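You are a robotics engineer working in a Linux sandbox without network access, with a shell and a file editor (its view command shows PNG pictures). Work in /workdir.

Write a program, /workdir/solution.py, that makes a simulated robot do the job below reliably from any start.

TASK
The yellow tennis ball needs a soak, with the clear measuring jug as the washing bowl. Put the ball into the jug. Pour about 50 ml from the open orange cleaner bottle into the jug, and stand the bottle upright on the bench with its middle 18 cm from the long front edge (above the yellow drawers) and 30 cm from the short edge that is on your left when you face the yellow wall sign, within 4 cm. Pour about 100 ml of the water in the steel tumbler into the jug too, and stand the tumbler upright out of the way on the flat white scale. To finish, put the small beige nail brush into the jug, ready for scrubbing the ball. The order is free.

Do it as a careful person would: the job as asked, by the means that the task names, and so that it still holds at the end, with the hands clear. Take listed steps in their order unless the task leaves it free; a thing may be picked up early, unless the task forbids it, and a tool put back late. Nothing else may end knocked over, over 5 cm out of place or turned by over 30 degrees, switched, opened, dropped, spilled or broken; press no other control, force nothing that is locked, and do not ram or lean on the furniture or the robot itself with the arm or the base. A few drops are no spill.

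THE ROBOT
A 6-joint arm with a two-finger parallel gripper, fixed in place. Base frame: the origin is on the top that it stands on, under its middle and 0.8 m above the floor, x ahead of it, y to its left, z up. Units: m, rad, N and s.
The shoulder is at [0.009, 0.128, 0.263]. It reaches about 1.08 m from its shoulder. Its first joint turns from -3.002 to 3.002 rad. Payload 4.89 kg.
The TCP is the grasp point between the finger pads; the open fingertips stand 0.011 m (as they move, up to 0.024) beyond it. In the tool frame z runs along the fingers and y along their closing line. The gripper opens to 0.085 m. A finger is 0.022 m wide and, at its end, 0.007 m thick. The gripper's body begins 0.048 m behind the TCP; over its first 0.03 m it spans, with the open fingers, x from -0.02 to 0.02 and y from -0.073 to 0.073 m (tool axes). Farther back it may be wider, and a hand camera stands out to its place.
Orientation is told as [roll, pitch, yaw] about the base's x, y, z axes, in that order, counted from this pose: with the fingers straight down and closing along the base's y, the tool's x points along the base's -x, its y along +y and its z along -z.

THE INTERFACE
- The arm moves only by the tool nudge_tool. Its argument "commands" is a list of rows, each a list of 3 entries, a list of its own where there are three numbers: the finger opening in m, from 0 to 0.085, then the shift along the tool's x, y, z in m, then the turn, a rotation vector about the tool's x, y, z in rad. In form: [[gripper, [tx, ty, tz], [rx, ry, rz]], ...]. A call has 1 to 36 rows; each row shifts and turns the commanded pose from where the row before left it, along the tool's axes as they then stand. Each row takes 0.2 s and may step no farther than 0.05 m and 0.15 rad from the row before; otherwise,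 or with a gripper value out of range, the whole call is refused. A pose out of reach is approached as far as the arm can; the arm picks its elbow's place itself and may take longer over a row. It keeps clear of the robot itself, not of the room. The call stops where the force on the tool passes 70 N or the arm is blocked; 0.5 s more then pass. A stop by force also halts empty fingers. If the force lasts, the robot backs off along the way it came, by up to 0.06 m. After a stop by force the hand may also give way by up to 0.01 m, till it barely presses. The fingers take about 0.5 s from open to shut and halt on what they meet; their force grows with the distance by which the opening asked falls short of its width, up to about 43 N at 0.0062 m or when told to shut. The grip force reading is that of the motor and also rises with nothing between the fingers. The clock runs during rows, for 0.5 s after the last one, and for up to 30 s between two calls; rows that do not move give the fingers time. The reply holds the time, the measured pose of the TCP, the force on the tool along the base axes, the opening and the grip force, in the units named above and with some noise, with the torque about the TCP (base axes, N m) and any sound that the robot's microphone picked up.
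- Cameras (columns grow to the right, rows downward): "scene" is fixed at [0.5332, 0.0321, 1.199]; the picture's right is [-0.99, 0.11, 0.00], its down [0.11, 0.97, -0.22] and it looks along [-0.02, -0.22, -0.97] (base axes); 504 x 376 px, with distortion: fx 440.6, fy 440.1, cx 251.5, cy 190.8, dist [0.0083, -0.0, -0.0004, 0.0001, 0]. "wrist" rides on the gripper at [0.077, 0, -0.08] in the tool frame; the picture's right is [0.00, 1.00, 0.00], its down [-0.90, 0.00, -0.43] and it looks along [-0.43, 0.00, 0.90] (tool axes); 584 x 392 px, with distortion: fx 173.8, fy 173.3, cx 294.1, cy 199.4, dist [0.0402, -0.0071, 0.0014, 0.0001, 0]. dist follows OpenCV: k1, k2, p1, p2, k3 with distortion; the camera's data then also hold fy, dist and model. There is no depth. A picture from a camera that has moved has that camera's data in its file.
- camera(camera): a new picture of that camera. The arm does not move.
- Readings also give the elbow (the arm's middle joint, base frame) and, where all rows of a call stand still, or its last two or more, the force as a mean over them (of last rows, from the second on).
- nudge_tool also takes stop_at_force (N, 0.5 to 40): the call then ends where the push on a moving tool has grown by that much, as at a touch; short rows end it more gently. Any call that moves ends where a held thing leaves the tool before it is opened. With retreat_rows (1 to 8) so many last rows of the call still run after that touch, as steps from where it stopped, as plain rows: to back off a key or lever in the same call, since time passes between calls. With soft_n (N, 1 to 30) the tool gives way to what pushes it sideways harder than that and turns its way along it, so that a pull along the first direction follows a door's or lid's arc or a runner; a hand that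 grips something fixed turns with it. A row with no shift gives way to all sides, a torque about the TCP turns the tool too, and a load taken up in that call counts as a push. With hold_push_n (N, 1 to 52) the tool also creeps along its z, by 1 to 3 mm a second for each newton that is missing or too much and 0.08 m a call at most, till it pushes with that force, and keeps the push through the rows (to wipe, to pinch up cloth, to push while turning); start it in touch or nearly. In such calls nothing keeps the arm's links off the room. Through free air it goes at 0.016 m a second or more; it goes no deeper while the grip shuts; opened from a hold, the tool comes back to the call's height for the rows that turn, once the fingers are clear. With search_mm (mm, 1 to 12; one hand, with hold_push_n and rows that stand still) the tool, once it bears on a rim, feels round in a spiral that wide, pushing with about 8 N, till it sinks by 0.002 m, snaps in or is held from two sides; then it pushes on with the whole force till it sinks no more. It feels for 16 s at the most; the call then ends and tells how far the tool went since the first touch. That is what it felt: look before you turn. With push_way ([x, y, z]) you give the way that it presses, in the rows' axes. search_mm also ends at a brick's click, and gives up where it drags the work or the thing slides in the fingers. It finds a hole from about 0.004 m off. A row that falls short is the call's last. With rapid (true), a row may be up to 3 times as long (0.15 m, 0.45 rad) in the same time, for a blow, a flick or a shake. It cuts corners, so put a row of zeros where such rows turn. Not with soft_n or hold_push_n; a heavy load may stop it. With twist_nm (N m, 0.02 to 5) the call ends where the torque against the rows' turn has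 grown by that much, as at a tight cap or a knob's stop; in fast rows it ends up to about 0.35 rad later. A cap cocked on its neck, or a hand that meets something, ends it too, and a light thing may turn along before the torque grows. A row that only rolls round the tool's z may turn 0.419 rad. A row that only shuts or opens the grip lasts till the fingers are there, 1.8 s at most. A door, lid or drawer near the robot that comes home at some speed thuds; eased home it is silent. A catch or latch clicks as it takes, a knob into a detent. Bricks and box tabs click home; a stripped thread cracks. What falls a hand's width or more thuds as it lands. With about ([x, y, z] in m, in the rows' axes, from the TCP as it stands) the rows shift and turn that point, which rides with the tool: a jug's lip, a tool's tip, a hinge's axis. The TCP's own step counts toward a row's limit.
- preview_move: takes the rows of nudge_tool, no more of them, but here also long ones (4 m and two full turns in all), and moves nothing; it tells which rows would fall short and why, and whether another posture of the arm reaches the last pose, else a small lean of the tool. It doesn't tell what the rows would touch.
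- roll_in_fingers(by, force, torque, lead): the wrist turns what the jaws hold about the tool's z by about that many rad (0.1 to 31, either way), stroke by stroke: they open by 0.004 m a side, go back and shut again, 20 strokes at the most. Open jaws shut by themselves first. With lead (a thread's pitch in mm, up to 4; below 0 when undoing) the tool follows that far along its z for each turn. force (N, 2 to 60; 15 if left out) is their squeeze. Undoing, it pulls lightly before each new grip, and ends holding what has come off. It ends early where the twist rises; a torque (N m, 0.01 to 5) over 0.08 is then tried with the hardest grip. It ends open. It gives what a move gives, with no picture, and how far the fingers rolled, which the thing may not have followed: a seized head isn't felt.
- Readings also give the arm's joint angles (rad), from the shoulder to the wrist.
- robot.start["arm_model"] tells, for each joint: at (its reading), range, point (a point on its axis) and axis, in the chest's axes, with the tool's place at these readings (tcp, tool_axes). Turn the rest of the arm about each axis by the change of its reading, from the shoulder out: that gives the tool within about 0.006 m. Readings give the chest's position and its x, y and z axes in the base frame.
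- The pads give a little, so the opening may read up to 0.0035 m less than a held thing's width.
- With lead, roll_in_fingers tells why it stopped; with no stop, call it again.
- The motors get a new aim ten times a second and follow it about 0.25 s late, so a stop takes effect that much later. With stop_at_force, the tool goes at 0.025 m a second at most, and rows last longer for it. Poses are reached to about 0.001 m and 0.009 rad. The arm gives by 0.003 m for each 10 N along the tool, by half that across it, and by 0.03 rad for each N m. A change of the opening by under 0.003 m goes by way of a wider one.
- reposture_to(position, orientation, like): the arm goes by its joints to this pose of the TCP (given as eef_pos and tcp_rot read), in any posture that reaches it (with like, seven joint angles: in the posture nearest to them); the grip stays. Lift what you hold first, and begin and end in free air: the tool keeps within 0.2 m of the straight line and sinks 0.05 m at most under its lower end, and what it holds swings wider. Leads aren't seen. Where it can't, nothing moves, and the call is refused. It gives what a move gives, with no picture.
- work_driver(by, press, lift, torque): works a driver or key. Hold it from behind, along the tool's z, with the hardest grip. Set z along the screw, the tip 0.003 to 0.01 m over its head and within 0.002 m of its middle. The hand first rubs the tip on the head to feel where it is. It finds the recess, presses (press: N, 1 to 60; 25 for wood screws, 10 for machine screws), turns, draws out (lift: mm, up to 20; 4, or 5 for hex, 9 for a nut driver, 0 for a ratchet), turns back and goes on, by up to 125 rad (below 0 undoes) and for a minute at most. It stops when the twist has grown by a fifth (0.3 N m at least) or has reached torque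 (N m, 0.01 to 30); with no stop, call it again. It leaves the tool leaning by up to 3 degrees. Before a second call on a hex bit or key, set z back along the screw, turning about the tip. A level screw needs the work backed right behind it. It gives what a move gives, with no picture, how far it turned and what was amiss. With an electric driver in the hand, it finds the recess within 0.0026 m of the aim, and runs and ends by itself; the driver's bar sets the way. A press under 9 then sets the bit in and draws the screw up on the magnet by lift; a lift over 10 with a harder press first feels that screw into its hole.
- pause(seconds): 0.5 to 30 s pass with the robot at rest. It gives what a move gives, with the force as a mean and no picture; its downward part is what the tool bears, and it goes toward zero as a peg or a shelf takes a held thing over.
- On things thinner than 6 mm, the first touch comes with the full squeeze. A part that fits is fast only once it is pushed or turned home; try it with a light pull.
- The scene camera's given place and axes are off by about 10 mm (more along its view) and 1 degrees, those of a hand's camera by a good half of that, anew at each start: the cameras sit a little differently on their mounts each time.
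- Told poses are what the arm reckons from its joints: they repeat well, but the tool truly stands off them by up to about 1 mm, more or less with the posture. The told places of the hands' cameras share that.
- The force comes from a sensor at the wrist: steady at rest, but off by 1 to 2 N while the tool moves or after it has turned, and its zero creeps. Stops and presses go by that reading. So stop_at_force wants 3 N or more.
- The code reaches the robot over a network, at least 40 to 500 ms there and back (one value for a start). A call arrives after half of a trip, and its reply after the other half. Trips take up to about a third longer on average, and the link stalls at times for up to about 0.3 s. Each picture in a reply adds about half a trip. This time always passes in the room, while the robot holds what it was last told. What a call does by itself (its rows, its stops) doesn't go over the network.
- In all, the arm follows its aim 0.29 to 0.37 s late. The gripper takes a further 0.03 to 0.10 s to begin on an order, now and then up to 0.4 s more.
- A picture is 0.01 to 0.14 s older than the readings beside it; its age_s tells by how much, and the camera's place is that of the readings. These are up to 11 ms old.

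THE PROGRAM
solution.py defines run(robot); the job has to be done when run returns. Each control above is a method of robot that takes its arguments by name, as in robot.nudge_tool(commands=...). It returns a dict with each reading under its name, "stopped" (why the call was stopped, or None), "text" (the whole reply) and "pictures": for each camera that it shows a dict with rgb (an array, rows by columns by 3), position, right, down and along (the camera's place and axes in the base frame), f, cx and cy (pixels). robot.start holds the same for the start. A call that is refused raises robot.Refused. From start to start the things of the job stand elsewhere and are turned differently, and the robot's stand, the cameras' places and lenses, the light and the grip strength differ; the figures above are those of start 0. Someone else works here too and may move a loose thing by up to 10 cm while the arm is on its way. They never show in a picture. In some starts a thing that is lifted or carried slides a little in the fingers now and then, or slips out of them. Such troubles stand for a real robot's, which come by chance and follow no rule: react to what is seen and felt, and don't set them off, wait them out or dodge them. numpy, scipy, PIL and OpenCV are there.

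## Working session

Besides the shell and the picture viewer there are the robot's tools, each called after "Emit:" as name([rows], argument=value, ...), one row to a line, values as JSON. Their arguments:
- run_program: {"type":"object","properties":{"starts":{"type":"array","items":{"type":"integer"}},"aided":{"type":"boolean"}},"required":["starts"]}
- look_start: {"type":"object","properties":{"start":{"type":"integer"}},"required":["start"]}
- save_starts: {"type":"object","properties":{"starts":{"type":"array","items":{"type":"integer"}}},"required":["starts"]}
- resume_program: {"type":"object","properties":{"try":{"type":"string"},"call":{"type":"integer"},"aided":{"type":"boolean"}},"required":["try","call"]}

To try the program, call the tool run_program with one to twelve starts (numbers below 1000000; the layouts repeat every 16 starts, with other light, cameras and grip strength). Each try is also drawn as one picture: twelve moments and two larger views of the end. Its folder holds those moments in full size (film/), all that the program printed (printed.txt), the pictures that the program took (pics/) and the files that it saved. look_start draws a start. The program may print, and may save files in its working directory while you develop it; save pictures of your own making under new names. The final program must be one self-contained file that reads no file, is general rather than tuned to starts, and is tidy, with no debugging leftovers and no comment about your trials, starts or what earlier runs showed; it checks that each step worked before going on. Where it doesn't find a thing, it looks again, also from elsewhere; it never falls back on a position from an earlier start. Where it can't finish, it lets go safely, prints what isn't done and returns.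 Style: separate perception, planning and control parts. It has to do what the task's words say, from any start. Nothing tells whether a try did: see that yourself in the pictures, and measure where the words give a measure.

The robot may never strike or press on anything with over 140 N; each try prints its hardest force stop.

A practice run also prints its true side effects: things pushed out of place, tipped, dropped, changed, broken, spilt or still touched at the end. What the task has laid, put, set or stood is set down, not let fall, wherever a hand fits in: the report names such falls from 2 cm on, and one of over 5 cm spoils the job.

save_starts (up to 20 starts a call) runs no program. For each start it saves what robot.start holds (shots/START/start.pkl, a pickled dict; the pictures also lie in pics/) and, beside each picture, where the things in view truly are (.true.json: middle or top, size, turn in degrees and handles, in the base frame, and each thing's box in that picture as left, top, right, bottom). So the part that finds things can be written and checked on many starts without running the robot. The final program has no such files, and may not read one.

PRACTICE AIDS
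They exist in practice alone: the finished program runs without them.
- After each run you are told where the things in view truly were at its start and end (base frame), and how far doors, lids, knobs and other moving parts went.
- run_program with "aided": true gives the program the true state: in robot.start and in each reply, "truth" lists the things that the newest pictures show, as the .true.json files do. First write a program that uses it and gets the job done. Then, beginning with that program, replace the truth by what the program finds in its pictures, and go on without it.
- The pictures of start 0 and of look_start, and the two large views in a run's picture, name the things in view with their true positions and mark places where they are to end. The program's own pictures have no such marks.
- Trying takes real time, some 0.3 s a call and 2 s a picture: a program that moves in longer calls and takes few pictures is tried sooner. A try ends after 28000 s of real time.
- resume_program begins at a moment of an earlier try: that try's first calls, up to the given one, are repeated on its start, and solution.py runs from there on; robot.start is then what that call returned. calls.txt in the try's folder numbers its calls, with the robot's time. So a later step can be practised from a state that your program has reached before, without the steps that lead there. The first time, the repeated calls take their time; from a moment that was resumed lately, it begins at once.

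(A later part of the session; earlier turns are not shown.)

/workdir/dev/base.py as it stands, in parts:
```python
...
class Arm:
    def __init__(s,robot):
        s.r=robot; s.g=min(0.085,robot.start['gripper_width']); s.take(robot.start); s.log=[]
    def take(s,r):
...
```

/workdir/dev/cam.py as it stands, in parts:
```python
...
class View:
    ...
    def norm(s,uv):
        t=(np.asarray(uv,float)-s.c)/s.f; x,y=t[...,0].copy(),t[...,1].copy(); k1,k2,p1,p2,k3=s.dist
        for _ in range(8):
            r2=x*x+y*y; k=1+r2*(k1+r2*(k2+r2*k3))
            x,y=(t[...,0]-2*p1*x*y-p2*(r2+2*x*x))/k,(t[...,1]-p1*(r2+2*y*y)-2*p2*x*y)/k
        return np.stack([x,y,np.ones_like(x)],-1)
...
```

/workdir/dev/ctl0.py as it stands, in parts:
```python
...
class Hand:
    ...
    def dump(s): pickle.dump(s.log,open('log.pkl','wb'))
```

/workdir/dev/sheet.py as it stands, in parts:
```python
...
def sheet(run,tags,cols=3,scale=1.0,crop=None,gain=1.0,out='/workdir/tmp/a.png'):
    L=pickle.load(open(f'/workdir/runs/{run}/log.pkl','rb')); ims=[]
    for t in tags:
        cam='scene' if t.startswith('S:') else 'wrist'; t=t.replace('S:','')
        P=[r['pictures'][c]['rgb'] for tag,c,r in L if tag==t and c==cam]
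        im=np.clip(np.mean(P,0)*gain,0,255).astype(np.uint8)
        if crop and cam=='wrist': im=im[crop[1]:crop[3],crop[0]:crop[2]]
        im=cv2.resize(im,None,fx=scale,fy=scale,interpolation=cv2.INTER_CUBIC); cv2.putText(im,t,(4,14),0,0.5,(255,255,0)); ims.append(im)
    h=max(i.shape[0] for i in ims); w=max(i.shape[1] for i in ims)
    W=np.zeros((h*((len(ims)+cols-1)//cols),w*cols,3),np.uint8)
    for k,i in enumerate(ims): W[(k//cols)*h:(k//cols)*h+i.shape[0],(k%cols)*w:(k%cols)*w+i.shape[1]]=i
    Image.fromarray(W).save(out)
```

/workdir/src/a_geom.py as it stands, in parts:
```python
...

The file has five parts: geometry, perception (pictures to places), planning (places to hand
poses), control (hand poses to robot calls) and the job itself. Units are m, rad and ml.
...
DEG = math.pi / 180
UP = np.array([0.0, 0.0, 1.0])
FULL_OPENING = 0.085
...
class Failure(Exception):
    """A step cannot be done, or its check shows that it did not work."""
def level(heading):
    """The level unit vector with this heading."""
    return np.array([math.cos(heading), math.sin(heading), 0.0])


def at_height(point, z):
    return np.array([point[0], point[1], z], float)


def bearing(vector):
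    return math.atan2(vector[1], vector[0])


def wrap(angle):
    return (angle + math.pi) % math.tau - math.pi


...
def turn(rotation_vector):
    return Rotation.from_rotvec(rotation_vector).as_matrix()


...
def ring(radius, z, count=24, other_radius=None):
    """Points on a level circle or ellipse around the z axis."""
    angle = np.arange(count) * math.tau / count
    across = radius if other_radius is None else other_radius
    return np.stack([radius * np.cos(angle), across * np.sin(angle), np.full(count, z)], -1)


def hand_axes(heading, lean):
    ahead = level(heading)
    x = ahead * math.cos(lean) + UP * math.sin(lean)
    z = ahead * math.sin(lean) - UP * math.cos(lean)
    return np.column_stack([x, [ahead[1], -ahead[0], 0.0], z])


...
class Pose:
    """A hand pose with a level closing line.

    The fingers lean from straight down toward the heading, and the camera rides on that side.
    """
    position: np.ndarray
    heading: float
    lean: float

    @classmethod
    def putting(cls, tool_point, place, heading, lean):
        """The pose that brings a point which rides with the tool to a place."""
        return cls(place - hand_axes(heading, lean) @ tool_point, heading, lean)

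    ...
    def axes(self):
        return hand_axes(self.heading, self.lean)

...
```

View /workdir/tmp/a.png

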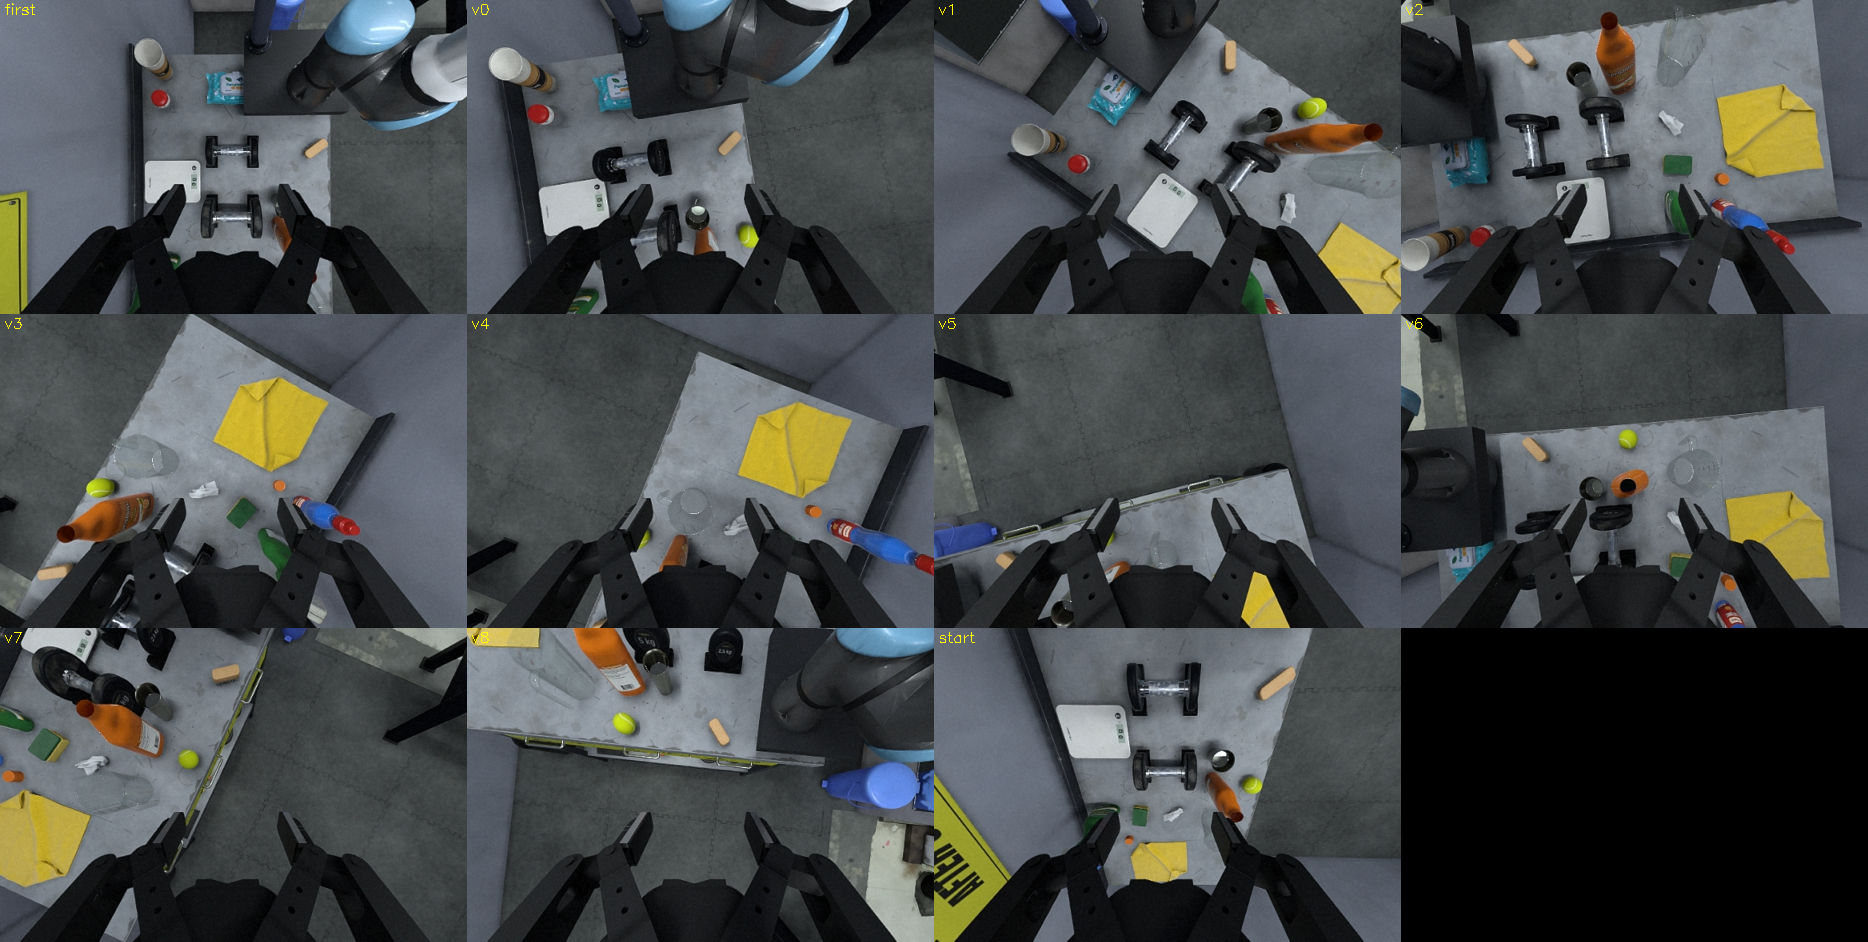

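```bash
cd /workdir; cat > src/b_view.py <<'EOF'


# ======================================================================================
# Perception: pictures
# ======================================================================================

def hand_hulls(opening):
    """Corner points, in the tool frame, of convex bodies that together hold the gripper."""
    def slab(half_x, outline):
        return np.array([[x, y, z] for x in (-half_x, half_x) for y, z in outline])

    pad = opening / 2
    tip = 0.025 - 0.014 * (opening / FULL_OPENING) ** 3
    knuckle = 0.052 + 0.25 * opening
    finger = slab(0.011, [(pad, tip), (pad + 0.008, tip), (pad + 0.014, tip - 0.038),
                          (pad, tip - 0.038)])
    links = slab(0.02, [(pad - 0.001, tip - 0.044), (pad + 0.022, tip - 0.038),
                        (knuckle, -0.055), (knuckle, -0.078), (0.0, -0.1), (0.006, -0.066)])
    palm = slab(0.02, [(-0.03, -0.048), (0.03, -0.048), (-0.04, -0.1), (0.04, -0.1)])
    base = np.vstack([ring(0.038, -0.072, 8), ring(0.038, -0.14, 8)])
    mirror = np.array([1, -1, 1])
    return [finger, finger * mirror, links, links * mirror, palm, base]


class Camera:
    """The hand's camera. Its true place on the mount is found from the pictures."""

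    def __init__(self):
        self.mount_error = np.zeros(6)  # a shift and a turn along the camera's own axes


class View:
    """One picture of the hand's camera, with the hand pose that it was taken at."""

    def __init__(self, picture, camera, hand_position, hand_axes_, opening):
        self.camera = camera
        self.rgb = np.asarray(picture["rgb"], np.float32)
        self.hand_position, self.hand_axes = hand_position, hand_axes_
        self.told_position = np.array(picture["position"], float)
        left, _, right = np.linalg.svd(np.column_stack(
            [picture["right"], picture["down"], picture["along"]]))
        self.told_axes = left @ right
        self.focal = np.array([picture["f"], picture.get("fy", picture["f"])])
        self.centre = np.array([picture["cx"], picture["cy"]])
        self.distortion = np.array(picture.get("dist", np.zeros(5)), float)
        self.opening = opening
        self.update()

    def update(self):
        """Takes over the present estimate of the mount."""
        self.place(self.camera.mount_error)
        self.clear = np.ones(self.rgb.shape[:2], bool)
        self.hide(hand_hulls(self.opening))

    def place(self, mount_error):
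        self.position = self.told_position + self.told_axes @ mount_error[:3]
        self.axes = self.told_axes @ turn(mount_error[3:])

    def hide(self, tool_hulls, margin=5):
        """Marks the pixels that these bodies, which ride with the tool, cover."""
        covered = np.zeros(self.clear.shape, np.uint8)
        for hull in tool_hulls:
            pairs = np.linspace(hull[:, None], hull[None, :], 5).reshape(-1, 3)
            points = self.hand_position + pairs @ self.hand_axes.T
            points = points[self.depth(points) > 0.006]
            if len(points) > 2:
                outline = cv2.convexHull(np.round(self.project(points)).astype(np.int32))
                cv2.fillConvexPoly(covered, outline, 1)
        self.clear &= cv2.dilate(covered, np.ones((2 * margin + 1,) * 2, np.uint8)) == 0

    def depth(self, points):
        return (points - self.position) @ self.axes[:, 2]

    def _distort(self, x, y):
        k1, k2, p1, p2, k3 = self.distortion
        r2 = np.minimum(x * x + y * y, 5.0)
        scale = 1 + r2 * (k1 + r2 * (k2 + r2 * k3))
        return (scale, 2 * p1 * x * y + p2 * (r2 + 2 * x * x),
                p1 * (r2 + 2 * y * y) + 2 * p2 * x * y)

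    def project(self, points):
        """The pixels of these points; what is behind the camera lands far off the picture."""
        local = (points - self.position) @ self.axes
        depth = np.maximum(local[..., 2], 1e-4)
        x, y = (np.clip(local[..., i] / depth, -50, 50) for i in (0, 1))
        scale, dx, dy = self._distort(x, y)
        return np.stack([x * scale + dx, y * scale + dy], -1) * self.focal + self.centre

    def rays(self, pixels):
        """Unit vectors from the camera through these pixels."""
        u, v = np.moveaxis((pixels - self.centre) / self.focal, -1, 0)
        x, y = u, v
        for _ in range(6):
            scale, dx, dy = self._distort(x, y)
            x, y = (u - dx) / scale, (v - dy) / scale
        rays = np.stack([x, y, np.ones_like(x)], -1) @ self.axes.T
        return rays / np.linalg.norm(rays, axis=-1, keepdims=True)

    def on_plane(self, pixels, z=0.0):
        """Where these pixels meet a level plane; rays that miss it end far away."""
        rays = self.rays(pixels)
        reach = (self.position[2] - z) / np.maximum(-rays[..., 2], 1e-3)
        return self.position + rays * reach[..., None]

    def all_pixels(self):
        return np.dstack(np.indices(self.clear.shape)[::-1]).astype(float)

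    def sample(self, image, points):
        """The values of an image of this view at these points, and 0 off the picture."""
        return sample_pixels(image, self.project(points))

    def sees(self, points):
        return self.sample(self.clear, points) > 0.99


def sample_pixels(image, pixels):
    flat = pixels.reshape(-1, 2).astype(np.float32)
    width = 1024
    padded = np.resize(flat, (-(-len(flat) // width), width, 2))
    values = cv2.remap(np.asarray(image, np.float32), padded, None, cv2.INTER_LINEAR)
    values = values.reshape((-1,) + image.shape[2:])[:len(flat)]
    return values.reshape(pixels.shape[:-1] + image.shape[2:])


def grid(low, high, step):
    """Points on the bench plane; the first index runs along x."""
    x, y = np.meshgrid(np.arange(low[0], high[0], step), np.arange(low[1], high[1], step),
                       indexing="ij")
    return np.dstack([x, y, np.zeros_like(x)])
EOF
cat > dev/ld.py <<'EOF'
import sys,pickle,glob,json,time
from PIL import Image
for _f in sorted(glob.glob('/workdir/src/[a-y]_*.py')): exec(compile(open(_f).read(),_f,'exec'))
def rpy(r): return Rotation.from_euler('xyz',r).as_matrix()@np.diag([-1.,1,-1])
def mkview(pic,cam,rd=None):
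    if rd is None:
        A=np.column_stack([pic['right'],pic['down'],pic['along']]); u,_,vt=np.linalg.svd(A); A=u@vt
        s,c=0.4297,0.903; M=np.array([[0,-c,-s],[1,0,0],[0,-s,c]]); R=A@M.T
        return View(pic,cam,np.array(pic['position'])-R@np.array([0.077,0,-0.08]),R,0.085)
    return View(pic,cam,np.array(rd['eef_pos']),rpy(rd['tcp_rot']),rd['gripper_width'])
def load(run,cam=None):
    cam=cam or Camera(); V={}; T={}
    for tag,c,r in pickle.load(open(f'/workdir/runs/{run}/log.pkl','rb')):
        for t in r.get('truth') or []: T.setdefault(t['name'],t)
        if c=='wrist':
            v=mkview(r['pictures'][c],cam,r.get('reading')); v.truth={t['name']:t for t in r.get('truth') or []}; v.reading=r.get('reading'); v.tag=tag
            k=tag
            while k in V: k+="'"
            V[k]=v
    return V,T,cam
def save(ims,cols=3,scale=1,out='/workdir/tmp/a.png',names=None):
    L=[]
    for k,i in enumerate(ims):
        i=np.clip(i,0,255).astype(np.uint8)
        if i.ndim==2: i=np.dstack([i]*3)
        if scale!=1: i=cv2.resize(i,None,fx=scale,fy=scale,interpolation=cv2.INTER_AREA if scale<1 else cv2.INTER_CUBIC)
        i=np.ascontiguousarray(i)
        if names: cv2.putText(i,str(names[k]),(4,14),0,0.5,(255,255,0))
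        L.append(i)
    h=max(i.shape[0] for i in L); w=max(i.shape[1] for i in L)
    W=np.zeros((h*(-(-len(L)//cols)),w*cols,3),np.uint8)
    for k,i in enumerate(L): W[(k//cols)*h:(k//cols)*h+i.shape[0],(k%cols)*w:(k%cols)*w+i.shape[1]]=i
    Image.fromarray(W).save(out)
SURV=[f'013_start{i}' for i in range(12)]+[f'014_start{i}' for i in (13,14,15)]
EOF
cat > tmp/t.py <<'EOF'
exec(open('/workdir/dev/ld.py').read())
ims=[]
for r in SURV[:4]:
    V,T,cam=load(r); v=V['v6']; m=np.max([w.rgb for w in V.values()],0)
    im=m*1.2; e=v.clear^ndimage.binary_erosion(v.clear,border_value=1); im[e]=[255,0,0]; ims.append(im[190:])
save(ims,2,1.4)
EOF
python3 tmp/t.py
```

```text
(no output)
```

View /workdir/tmp/a.png

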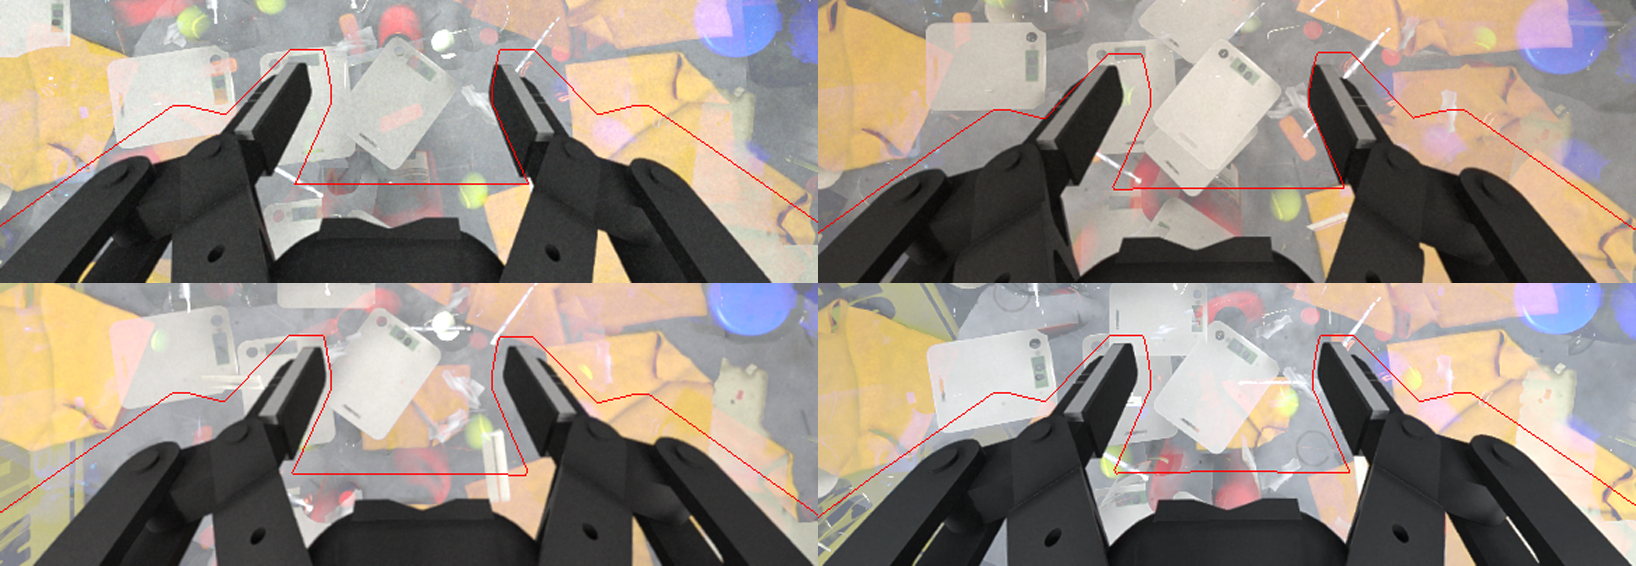

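```bash
cd /workdir; python3 - <<'EOF'
s=open('src/b_view.py').read()
a=s.index('    pad = opening / 2'); b=s.index('class Camera')
s=s[:a]+'''    pad = opening / 2
    tip = 0.025 - 0.014 * (opening / FULL_OPENING) ** 3
    finger = slab(0.011, [(pad, tip), (pad + 0.008, tip), (pad + 0.015, tip - 0.04),
                          (pad, tip - 0.04)])
    outer_link = slab(0.014, [(pad + 0.002, tip - 0.04), (pad + 0.032, tip - 0.046),
                              (0.069, -0.078), (0.069, -0.094), (0.02, -0.094)])
    inner_link = slab(0.02, [(pad + 0.001, tip - 0.041), (pad + 0.014, tip - 0.041),
                             (0.02, -0.08), (0.006, -0.074)])
    palm = np.vstack([slab(0.02, [(-0.02, -0.06), (0.02, -0.06)]),
                      ring(0.04, -0.072, 8), ring(0.04, -0.14, 8)])
    sides = [finger, outer_link, inner_link]
    return sides + [hull * [1, -1, 1] for hull in sides] + [palm]


'''+s[b:]
open('src/b_view.py','w').write(s)
EOF
cat > tmp/t.py <<'EOF'
exec(open('/workdir/dev/ld.py').read())
V,T,cam=load(SURV[0]); cam.mount_error=np.load('/workdir/tmp/fix0.npy')
G=grid((0.1,-0.7),(1.35,0.2),0.0025); ims=[]
for k in ('v1','v2','v3','v6','v7'):
    v=V[k]; v.update(); g=np.log(v.sample(v.rgb,G).mean(-1)+3); hp=cv2.GaussianBlur(g,(0,0),1)-cv2.GaussianBlur(g,(0,0),5)
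    ims.append((128+hp*2500)*v.sees(G))
im=v.rgb*1.5; e=v.clear^ndimage.binary_erosion(v.clear,border_value=1); im[e]=[255,0,0]
save([i.swapaxes(0,1)[::-1] for i in ims]+[im[30:,40:540]],3,1.1)
EOF
python3 tmp/t.py
```

```text
(no output)
```

View /workdir/tmp/a.png

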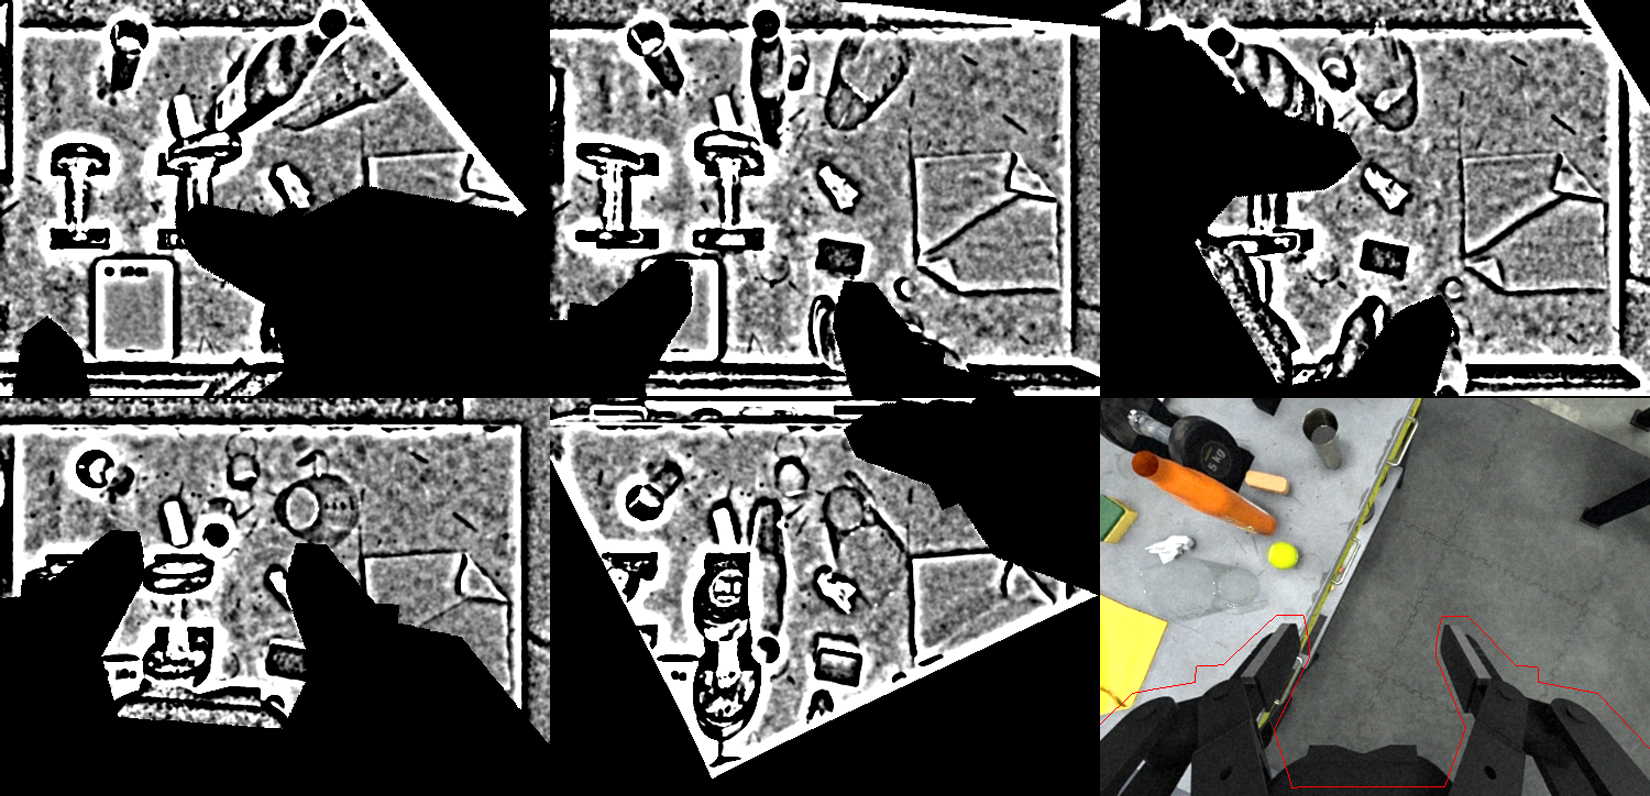

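```bash
cd /workdir; python3 - <<'EOF'
s=open('src/b_view.py').read()
s=s.replace("[(-0.02, -0.06), (0.02, -0.06)]","[(-0.025, -0.051), (0.025, -0.051)]").replace("ring(0.04, -0.072, 8), ring(0.04, -0.14, 8)","ring(0.039, -0.066, 12), ring(0.039, -0.14, 12)")
open('src/b_view.py','w').write(s)
EOF
cat >> dev/ld.py <<'EOF'
def benchframe(T):
    b=T['cleaning bench top']; yaw=(b['yaw']-90)*DEG; return at_height(b['top'],0),level(yaw),level(yaw+math.pi/2)
EOF
cat > tmp/t.py <<'EOF'
exec(open('/workdir/dev/ld.py').read())
np.set_printoptions(precision=2,suppress=True,linewidth=200)
def col(V,P,sp=0.012):
    Q=P+grid((-sp,-sp),(sp,sp),sp/4).reshape(-1,3); out=[]
    for v in V.values():
        if v.sees(Q).all(): out.append(np.median(v.sample(v.rgb,Q),0))
    return np.array(out)
for r in SURV:
    V,T,cam=load(r); c,X,Y=benchframe(T)
    a=col(V,c+X*0.55+Y*0.28); b=np.median(a,0)
    o=[np.median(col(V,c+X*x+Y*y),0) for x,y in ((-0.42,-0.15),(0.0,-0.25),(-.18,-.02),(0.3,0.6),(0.3,-0.55),(-0.18,-0.29),(0.45,-0.1))]
    print(r[-2:],b.round(),'views',a.mean(1).round(),'| bench',*[(x.mean()/b.mean()).round(2) for x in o[:3]],'floor',o[3]/b,'wall',o[4]/b,'scale',o[5]/b,'cloth',o[6]/b)
EOF
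python3 tmp/t.py
```

```text
t0 [131. 135. 138.] views [137. 133. 127. 142.] | bench 0.86 0.76 0.95 floor [0.5  0.5  0.46] wall [0.46 0.62 0.9 ] scale [1.45 1.43 1.35] cloth [1.49 1.24 0.28]
t1 [125. 124. 122.] views [113. 111. 126. 122. 133. 126. 115. 126.] | bench 0.85 0.84 0.97 floor [0.49 0.48 0.45] wall [0.44 0.66 0.99] scale [1.42 1.39 1.32] cloth [1.47 1.22 0.34]
t2 [137. 138. 142.] views [142. 136. 139. 143. 133.] | bench 0.75 0.87 0.93 floor [0.51 0.51 0.48] wall [0.47 0.61 0.87] scale [1.3  1.28 1.22] cloth [1.39 1.15 0.29]
t3 [132. 137. 144.] views [137. 138. 133. 143.] | bench 0.82 0.82 0.91 floor [0.47 0.48 0.46] wall [0.31 0.74 1.36] scale [1.41 1.37 1.29] cloth [1.44 1.18 0.31]
t4 [134. 142. 150.] views [139. 142. 149. 144. 129.] | bench 0.83 0.79 0.96 floor [0.46 0.47 0.45] wall [0.51 0.68 0.99] scale [1.42 1.38 1.32] cloth [1.42 1.19 0.35]
t5 [112. 117. 123.] views [ 18. 127. 138. 117. 117.] | bench 0.95 0.88 1.03 floor [0.49 0.5  0.48] wall [0.25 0.71 1.35] scale [1.65 1.6  1.52] cloth [1.56 1.3  0.43]
t6 [127. 127. 128.] views [127. 117. 130. 119. 131.] | bench 0.79 0.77 0.91 floor [0.48 0.48 0.45] wall [0.28 0.72 1.36] scale [1.35 1.32 1.25] cloth [1.45 1.2  0.32]
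t7 [128. 126. 124.] views [113. 128. 125. 127. 123. 130.] | bench 0.85 0.46 0.94 floor [0.48 0.47 0.44] wall [0.32 0.69 0.81] scale [1.49 1.45 1.37] cloth [1.46 1.2  0.3 ]
t8 [144. 149. 160.] views [157. 144. 152. 154. 144. 151.] | bench 0.7 0.81 0.8 floor [0.52 0.53 0.49] wall [0.5  0.67 0.9 ] scale [1.28 1.25 1.19] cloth [1.42 1.18 0.42]
t9 [126. 134. 146.] views [136. 131. 138. 135.] | bench 0.8 0.79 0.91 floor [0.47 0.47 0.45] wall [0.29 0.73 1.35] scale [1.39 1.35 1.27] cloth [1.47 1.21 0.37]
10 [139. 152. 169.] views [159. 150. 154. 160. 146.] | bench 0.76 0.88 0.93 floor [0.51 0.51 0.49] wall [0.33 0.44 0.7 ] scale [1.42 1.38 1.31] cloth [1.44 1.2  0.36]
11 [144. 155. 169.] views [152. 153. 164. 161. 156.] | bench 0.85 0.87 0.97 floor [0.52 0.52 0.49] wall [0.35 0.82 1.49] scale [1.53 1.48 1.4 ] cloth [1.45 1.21 0.48]
13 [122. 128. 138.] views [123. 143. 130. 126. 140.] | bench 0.84 0.67 0.89 floor [0.48 0.47 0.45] wall [0.43 0.66 0.99] scale [1.45 1.42 1.33] cloth [1.49 1.23 0.41]
14 [120. 123. 126.] views [123. 121. 136. 130. 120.] | bench 0.82 0.79 0.88 floor [0.47 0.47 0.44] wall [0.47 0.58 0.72] scale [1.47 1.43 1.36] cloth [1.48 1.22 0.33]
15 [112. 118. 121.] views [121. 123. 114. 111. 132. 111.] | bench 0.75 0.81 0.88 floor [0.47 0.47 0.45] wall [0.49 0.65 0.93] scale [1.39 1.36 1.29] cloth [1.46 1.19 0.33]
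```

```bash
cd /workdir; cat > src/c_bench.py <<'EOF'


# ======================================================================================
# Perception: the bench and the camera's mount
# ======================================================================================

BENCH_LENGTH, BENCH_DEPTH = 1.40, 0.76


@dataclass(frozen=True)
class Bench:
    """The top, told from its front left corner as seen by someone who faces the wall sign."""
    corner: np.ndarray
    front: np.ndarray  # level, from the wall toward the front edge

    @property
    def left(self):
        return np.cross(self.front, UP)

    def point(self, from_left, from_front):
        return self.corner - from_left * self.left - from_front * self.front

    def from_left(self, points):
        return (self.corner - points) @ self.left

    def from_front(self, points):
        return (self.corner - points) @ self.front

    def holds(self, points, margin=0.0):
        along, across = self.from_left(points), self.from_front(points)
        return ((along > margin) & (along < BENCH_LENGTH - margin)
                & (across > margin) & (across < BENCH_DEPTH - margin))

    def cells(self, step):
        along, across, _ = np.moveaxis(grid((0, 0), (BENCH_LENGTH, BENCH_DEPTH), step), -1, 0)
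        return self.point(along[..., None], across[..., None])


def grey_level(view, points):
    """The log brightness at these points, and whether they show something grey."""
    rgb = view.sample(view.rgb, points) + 2
    brightness = rgb.mean(-1)
    return np.log(brightness), view.sees(points) & (np.ptp(rgb, axis=-1) < 0.4 * brightness)


def find_front_edge(views):
    """The longest straight drop from the light top to the dark floor: its normal and offset."""
    step = 0.005
    cells = grid((-1.3, -1.3), (1.5, 1.3), step)
    points, headings = [], []
    for view in views:
        light, grey = grey_level(view, cells)
        slope = np.dstack([ndimage.gaussian_filter(light, 2, order=o) for o in ((1, 0), (0, 1))])
        steepness = np.linalg.norm(slope, axis=-1)
        edge = grey & (steepness > 0.06)
        outward = np.pad(-slope[edge] / steepness[edge, None], ((0, 0), (0, 1)))
        (inside, grey_in), (near, grey_near), (far, grey_far) = (
            grey_level(view, cells[edge] + way * outward) for way in (-0.02, 0.02, 0.07))
        drops = np.stack([inside - near, inside - far])
        keep = grey_in & grey_near & grey_far & ((drops > 0.42) & (drops < 1.15)).all(0)
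        weight = steepness[edge][keep]
        points.append(np.column_stack([cells[edge][keep], weight]))
        headings.append(np.arctan2(outward[keep, 1], outward[keep, 0]))
    points, headings = np.vstack(points), np.concatenate(headings)
    best = (0.0, 0.0, 0.0)
    for heading in np.arange(0, 360, 0.25) * DEG:
        chosen = points[np.abs(wrap(headings - heading)) < 10 * DEG]
        votes, bounds = np.histogram(chosen[:, :3] @ level(heading), 400, (0, 0.8),
                                     weights=chosen[:, 3])
        votes = ndimage.gaussian_filter1d(votes, 3)
        best = max(best, (votes.max(), heading, bounds[votes.argmax()] + 0.001))
    if best[0] < 1.0:
        raise Failure("the bench's front edge is not in sight")
    return level(best[1]), best[2]


def find_bench(views, front, offset):
    """Refines a rough front edge and finds the short edge on the left."""
    front, offset = find_front_edge([v for v in views if v.position @ front < offset - 0.08])
    left = np.cross(front, UP)
    along, across, _ = np.moveaxis(grid((0, 0.02), (BENCH_LENGTH + 0.1, 0.66), 0.003), -1, 0)
    cells = along[..., None] * left + (offset - across[..., None]) * front
    drops, counts = np.zeros(along.shape), np.zeros(along.shape)
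    for view in views:
        (inside, grey_in), (outside, grey_out) = (
            grey_level(view, cells + way * left) for way in (-0.008, 0.008))
        drops += grey_in * grey_out * np.clip(inside - outside, -0.3, 0.3)
        counts += grey_in * grey_out
    profile = ndimage.gaussian_filter1d((drops / np.maximum(counts, 2)).mean(1), 2)
    if profile.max() < 0.08:
        raise Failure("the bench's left edge is not in sight")
    return Bench(along[profile.argmax(), 0] * left + offset * front, front)


def bench_marks(view, cells):
    """Stains and scratches on the bare top, as a picture in the bench plane."""
    light, grey = grey_level(view, cells)
    if not grey.any():
        return np.zeros_like(light), grey
    smooth = cv2.GaussianBlur(light, (0, 0), 3)
    rough = cv2.GaussianBlur(np.abs(light - smooth), (0, 0), 1.5) > 0.07
    bare = grey & ~rough & (np.abs(smooth - np.percentile(light[grey], 60)) < 0.35)
    bare = ndimage.binary_erosion(bare, iterations=4)
    return np.clip(cv2.GaussianBlur(light, (0, 0), 0.8) - smooth, -0.04, 0.04) * bare, bare


def peak_of(scores):
    """The place of the highest score to a part of a cell, or None if it lies on the border."""
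    i, j = np.unravel_index(scores.argmax(), scores.shape)
    if not (0 < i < scores.shape[0] - 1 and 0 < j < scores.shape[1] - 1):
        return None
    lines = scores[i - 1:i + 2, j], scores[i, j - 1:j + 2]
    return np.array([i, j]) + [(a - c) / (2 * (a - 2 * b + c) - 1e-9) for a, b, c in lines]


def match_marks(views, bench, search, step=0.0025, size=28):
    """Pixel pairs that show the same spot of the top, as {(view, view): [pixels, pixels]}."""
    cells = bench.cells(step)
    marks = [bench_marks(view, cells) for view in views]
    directions = -step * np.array([bench.left, bench.front])
    matches = {}
    for i in range(search, cells.shape[0] - size - search, 18):
        for j in range(search, cells.shape[1] - size - search, 18):
            patch = np.s_[i:i + size, j:j + size]
            wider = np.s_[i - search:i + size + search, j - search:j + size + search]
            seen = [k for k, (_, bare) in enumerate(marks) if bare[patch].mean() > 0.7]
            spot = cells[i + size // 2, j + size // 2]
            for a, b in zip(seen, seen[1:] + seen[:1]):
                scores = cv2.matchTemplate(marks[b][0][wider], marks[a][0][patch],
                                           cv2.TM_CCOEFF_NORMED)
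                peak = peak_of(scores)
                if a != b and peak is not None and scores.max() > 0.45:
                    other = spot + (peak - search) @ directions
                    matches.setdefault((a, b), []).append(
                        [views[a].project(spot), views[b].project(other)])
    return {pair: np.array(pixels).swapaxes(0, 1) for pair, pixels in matches.items()}


def calibrate_mount(camera, views, bench):
    """Finds the mount error at which all views agree on the marks of the top."""
    spread = np.array([0.005] * 3 + [0.012] * 3)

    def misfit(error):
        for view in views:
            view.place(error)
        gaps = [views[a].on_plane(first) - views[b].on_plane(second)
                for (a, b), (first, second) in matches.items()]
        return np.concatenate([np.vstack(gaps)[:, :2].ravel(), 0.0005 * error / spread])

    for search, tolerances in ((12, (0.006, 0.002)), (4, (0.001,))):
        matches = match_marks(views, bench, search)
        if sum(pixels.shape[1] for pixels in matches.values()) < 30:
            raise Failure("too few marks on the bench to calibrate the hand's camera")
        for tolerance in tolerances:
            fit = optimize.least_squares(misfit, camera.mount_error, loss="cauchy",
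                                         f_scale=tolerance, x_scale=spread)
            camera.mount_error = fit.x
        for view in views:
            view.update()
    return np.median(np.abs(fit.fun)), len(fit.fun) // 2
EOF
cat > tmp/t.py <<'EOF'
exec(open('/workdir/dev/ld.py').read())
np.set_printoptions(precision=1,suppress=True,linewidth=200)
out={}
for r in SURV:
    V,T,cam=load(r); c,X,Y=benchframe(T); t=time.time(); vs=list(V.values())
    f,o=find_front_edge([V['start'],V['first']])
    s='%s coarse %.1f %.3f'%(r[-2:],wrap(bearing(f)-bearing(Y))/DEG,o-c@Y)
    b=find_bench(vs,f,o); res=calibrate_mount(cam,vs,b); b=find_bench(vs,b.front,b.corner@b.front); g=b.point(.3,.18)-c
    print(s,'fine %.2f goal %.4f %.4f'%(wrap(bearing(b.front)-bearing(Y))/DEG,g@X,g@Y),cam.mount_error*1000,'res %.2f n %d'%(res[0]*1000,res[1]),'%.1fs'%(time.time()-t))
    out[r]=(cam.mount_error,b.corner,b.front)
pickle.dump(out,open('/workdir/tmp/cal.pkl','wb'))
EOF
python3 tmp/t.py
```

```text
t0 coarse -1.0 0.461 fine 0.00 goal 0.3980 0.1950 [  4.3   1.6  -0.8   6.9  11.5 -16.1] res 0.61 n 425 5.5s
t1 coarse -0.2 0.389 fine 0.00 goal 0.3952 0.1974 [ 8.4  0.8  5.2 -6.7 -5.8  2.8] res 0.48 n 708 5.7s
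t2 coarse 0.0 0.365 fine 0.00 goal 0.3970 0.1970 [-2.   1.4 -1.7  6.1 12.9  3.4] res 0.45 n 772 5.4s
t3 coarse 0.0 0.367 fine -0.25 goal 0.3978 0.1947 [ 1.6  2.   0.1 -0.7  8.1  5.1] res 0.41 n 812 5.6s
t4 coarse 0.0 0.365 fine 0.00 goal 0.4010 0.1950 [  5.4   2.7 -15.    5.5  -6.7   5.4] res 0.54 n 648 5.2s
t5 coarse -0.2 0.463 fine 0.00 goal 0.3980 0.1970 [-7.8  1.2 -4.2  0.2  3.4 -0.2] res 0.45 n 675 5.1s
t6 coarse 0.2 0.365 fine 0.00 goal 0.3950 0.1950 [ 1.4  3.4  0.9 -4.   6.9  3.2] res 0.44 n 642 5.2s
t7 coarse -1.2 0.407 fine 0.00 goal 0.3980 0.1970 [-0.4  2.2 -0.1  0.4  6.  12.4] res 0.39 n 758 5.3s
t8 coarse -0.2 0.391 fine 0.00 goal 0.3970 0.1970 [-5.2  2.2  5.9 -5.4 -9.3 -2.9] res 0.46 n 735 5.1s
t9 coarse 0.2 0.367 fine 0.00 goal 0.4010 0.1970 [ 8.   2.9 -3.5 10.5 -1.1  2.2] res 0.49 n 746 5.8s
10 coarse 0.2 0.355 fine 0.00 goal 0.3940 0.1990 [ 1.8  3.3 -8.2 -4.6 10.3  6. ] res 0.45 n 784 5.4s
11 coarse 0.8 0.375 fine 0.00 goal 0.3980 0.1950 [-1.1 -2.4  1.3  3.8 -3.6 13.6] res 0.42 n 784 5.7s
13 coarse -2.3 0.421 fine 0.00 goal 0.3980 0.1950 [ 4.7  1.9 -2.7  4.6  0.2  0. ] res 0.34 n 818 5.0s
14 coarse -0.2 0.375 fine 0.00 goal 0.3940 0.1970 [ 0.6 -0.3 -0.6  1.5  8.  -8.6] res 0.46 n 847 4.7s
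15 coarse 0.2 0.371 fine 0.00 goal 0.3970 0.1970 [-3.5  0.9 -9.7 -4.1  4.6  9.7] res 0.53 n 547 4.4s
```

```bash
cd /workdir; cat > tmp/t.py <<'EOF'
exec(open('/workdir/dev/ld.py').read())
C=pickle.load(open('/workdir/tmp/cal.pkl','rb')); ims=[]
for r in SURV[:12]:
    V,T,cam=load(r); cam.mount_error=C[r][0]; v=V['v6']; v.update()
    m=np.percentile([w.rgb for w in V.values()],80,axis=0); S=4; row=[]
    for sg in (-1,1):
        P=np.array([[x,sg*y,z] for x,y,z in ((.011,.0426,-.0265),(.011,.0426,.011),(-.011,.0426,.011),(-.011,.0426,-.0265),(.011,.0426,-.0265),(.011,.0496,-.0265),(.011,.0496,.011),(.011,.0426,.011))])
        uv=v.project(v.hand_position+P@v.hand_axes.T); x0=165 if sg<0 else 352; y0=222
        im=cv2.resize(np.clip(m[y0:y0+70,x0:x0+70]*1.5,0,255).astype(np.uint8),None,fx=S,fy=S,interpolation=cv2.INTER_CUBIC)
        cv2.polylines(im,[np.round((uv-[x0,y0]+.5)*S-.5).astype(np.int32)],False,(255,0,0)); row.append(im)
    ims.append(np.hstack(row))
save(ims,3,0.9,names=SURV)
EOF
python3 tmp/t.py
```

```text
(no output)
```

View /workdir/tmp/a.png

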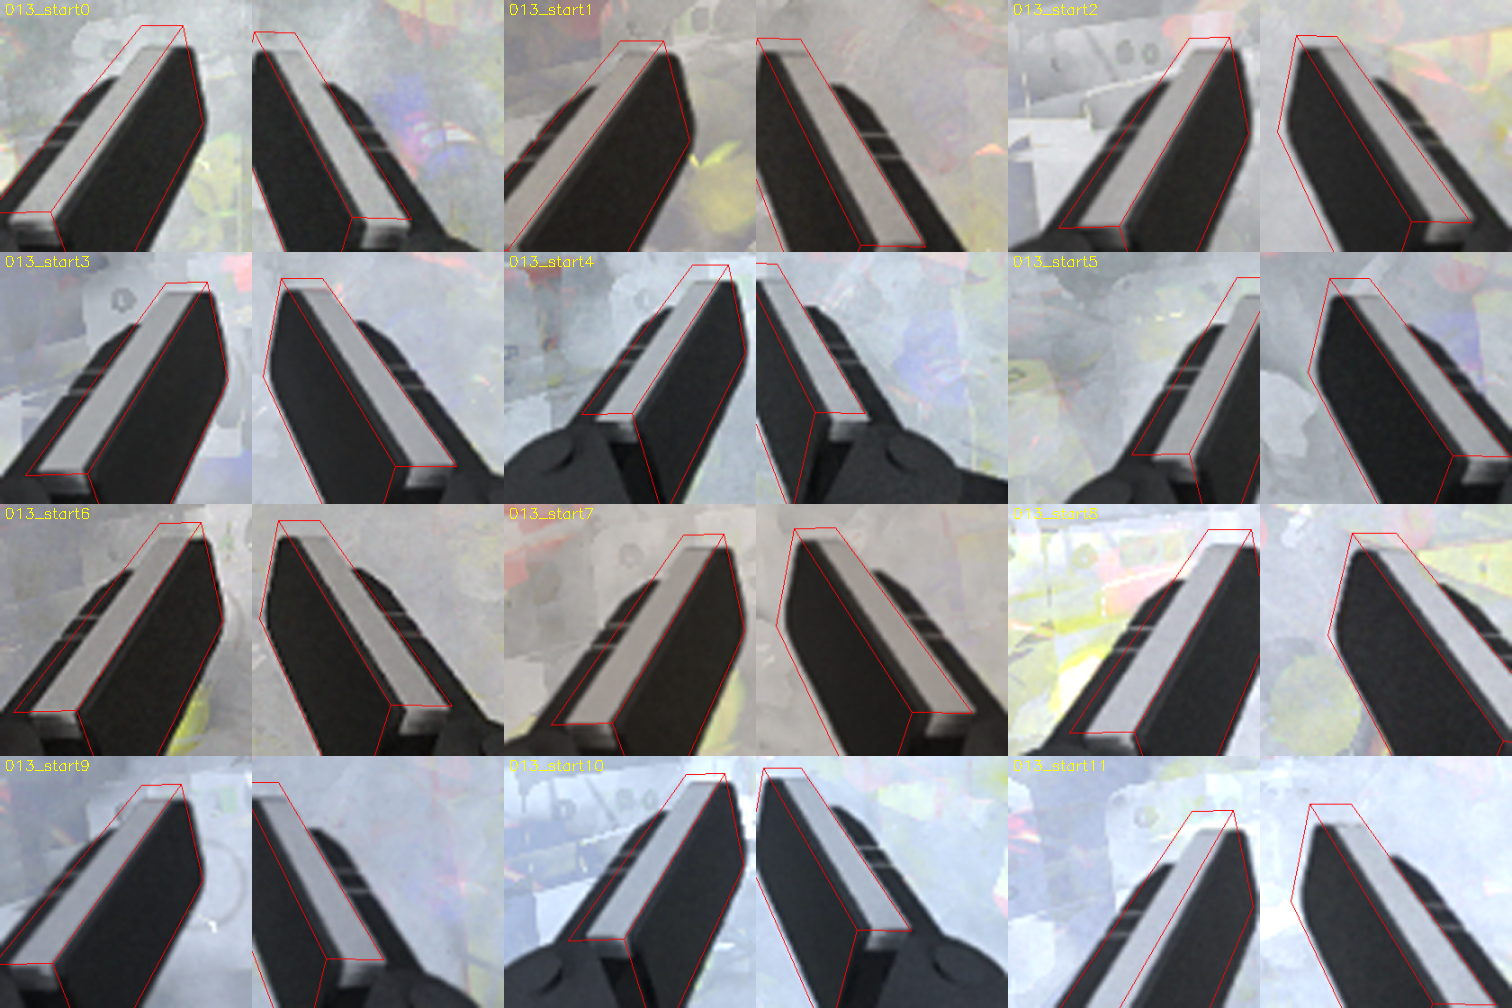

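```bash
cd /workdir; cat >> dev/ld.py <<'EOF'
def loadcal(r):
    V,T,cam=load(r); C=pickle.load(open('/workdir/tmp/cal.pkl','rb'))[r]; cam.mount_error=C[0]; b=Bench(C[1],C[2])
    for v in V.values(): v.update()
    return V,T,b
EOF
cat > tmp/t.py <<'EOF'
exec(open('/workdir/dev/ld.py').read())
np.set_printoptions(precision=2,suppress=True,linewidth=200)
S={}
for r in SURV:
    V,T,b=loadcal(r); cells=b.cells(0.01); c,X,Y=benchframe(T)
    for k,v in V.items():
        l,g=grey_level(v,cells); rgb=v.sample(v.rgb,cells); ref=np.percentile(l[g],70); w=np.median(rgb[g&(np.abs(l-ref)<0.1)],0)
        hsv=cv2.cvtColor((v.rgb/w).astype(np.float32),cv2.COLOR_RGB2HSV)
        pts={'ball':T['tennis ball']['centre']+ring(.02,0,8),'brush':at_height(T['nail brush']['centre'],.034)+ring(.01,0,8),'bottle':at_height(T['cleaner bottle']['centre'],.17)+ring(.018,0,8),
          'tumbler':at_height(T['steel tumbler']['centre'],.05)+ring(.02,0,8),'scale':T['kitchen scale pan']['top']+ring(.05,0,8),'cloth':c+X*.45-Y*.1+ring(.03,0,8),'jug':at_height(T['measuring jug']['centre'],.04)+ring(.02,0,8),
          'dumb':c-X*.3+Y*.05+UP*.05+ring(.015,0,8),'floor':c+Y*.7+ring(.1,0,8),'bench':cells[g&(l>ref-.5)][::50]}
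        for n,P in pts.items(): S.setdefault(n,[]).append(v.sample(hsv,P)[v.sees(P)])
for n,a in S.items():
    a=np.vstack(a); print(n.ljust(8),*[np.percentile(a[:,i],[5,15,50,85,95]) for i in range(3)])
V,T,b=loadcal(SURV[6]); ims=[]
for n in ('steel tumbler','measuring jug','nail brush'):
  for k in ('start','v0','v1','v2','v3','v6','v7','v8'):
    v=V[k]; uv=v.project(np.array(T[n]['centre'])); ims.append(cv2.getRectSubPix(v.rgb,(90,90),tuple(map(float,uv)))*1.3)
save(ims,8,2.2)
EOF
python3 tmp/t.py
```

```text
ball     [23.9  61.61 63.42 64.   64.42] [0.59 0.75 0.89 0.92 0.94] [0.88 1.02 1.34 1.56 1.69]
brush    [30.42 31.09 31.81 32.56 32.95] [0.42 0.43 0.45 0.47 0.49] [1.31 1.46 1.57 1.68 1.81]
bottle   [20.95 22.94 24.84 26.18 26.86] [0.64 0.82 0.88 0.91 0.93] [0.33 0.82 1.14 1.44 1.54]
tumbler  [33.   44.35 56.53 72.82 95.27] [0.03 0.05 0.09 0.12 0.14] [0.37 0.4  0.5  0.7  1.54]
scale    [31.95 34.23 37.76 41.91 45.86] [0.05 0.06 0.06 0.07 0.08] [1.26 1.37 1.54 1.73 1.76]
cloth    [44.6  45.16 46.55 47.22 47.49] [0.61 0.65 0.77 0.82 0.83] [1.32 1.42 1.53 1.63 1.66]
jug      [ 63.1   96.68 142.1  168.23 191.64] [0.01 0.01 0.02 0.03 0.04] [0.8  0.85 0.91 0.99 1.03]
dumb     [ 47.11 110.12 216.8  250.42 287.12] [0.02 0.04 0.08 0.19 0.29] [0.08 0.12 0.22 0.57 1.08]
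floor    [42.83 51.31 64.88 80.4  91.82] [0.03 0.04 0.05 0.07 0.07] [0.48 0.52 0.57 0.64 0.69]
bench    [ 30.26  43.29 171.5  247.17 290.78] [0.01 0.01 0.02 0.03 0.07] [0.7  0.8  0.97 1.1  1.28]
```

View /workdir/tmp/a.png

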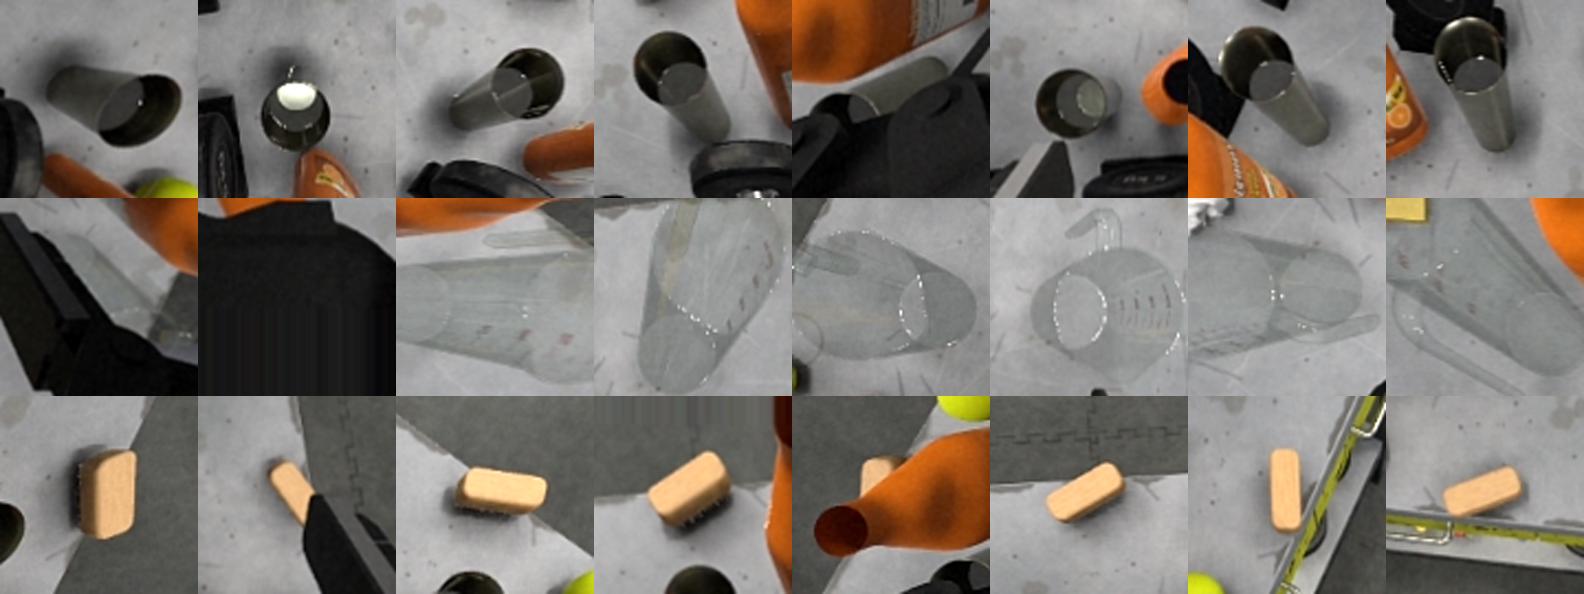

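```bash
cd /workdir; cat > tmp/t.py <<'EOF'
exec(open('/workdir/dev/ld.py').read())
ims=[]
for r,k in ((0,'v2'),(1,'v3'),(5,'v6'),(8,'v4'),(11,'v7'),(14,'v2')):
    V,T,b=loadcal(SURV[r]); v=V[k]; cells=b.cells(0.01)
    l,g=grey_level(v,cells); rgb=v.sample(v.rgb,cells); ref=np.percentile(l[g],70); w=np.median(rgb[g&(np.abs(l-ref)<0.1)],0)
    L=np.log(cv2.GaussianBlur(v.rgb,(0,0),1.0)/w+.02); gr=L[...,1]-(L[...,0]+L[...,2])/2
    ims.append((100+gr*4000)[:300])
save(ims,3,1)
EOF
python3 tmp/t.py
```

```text
(no output)
```

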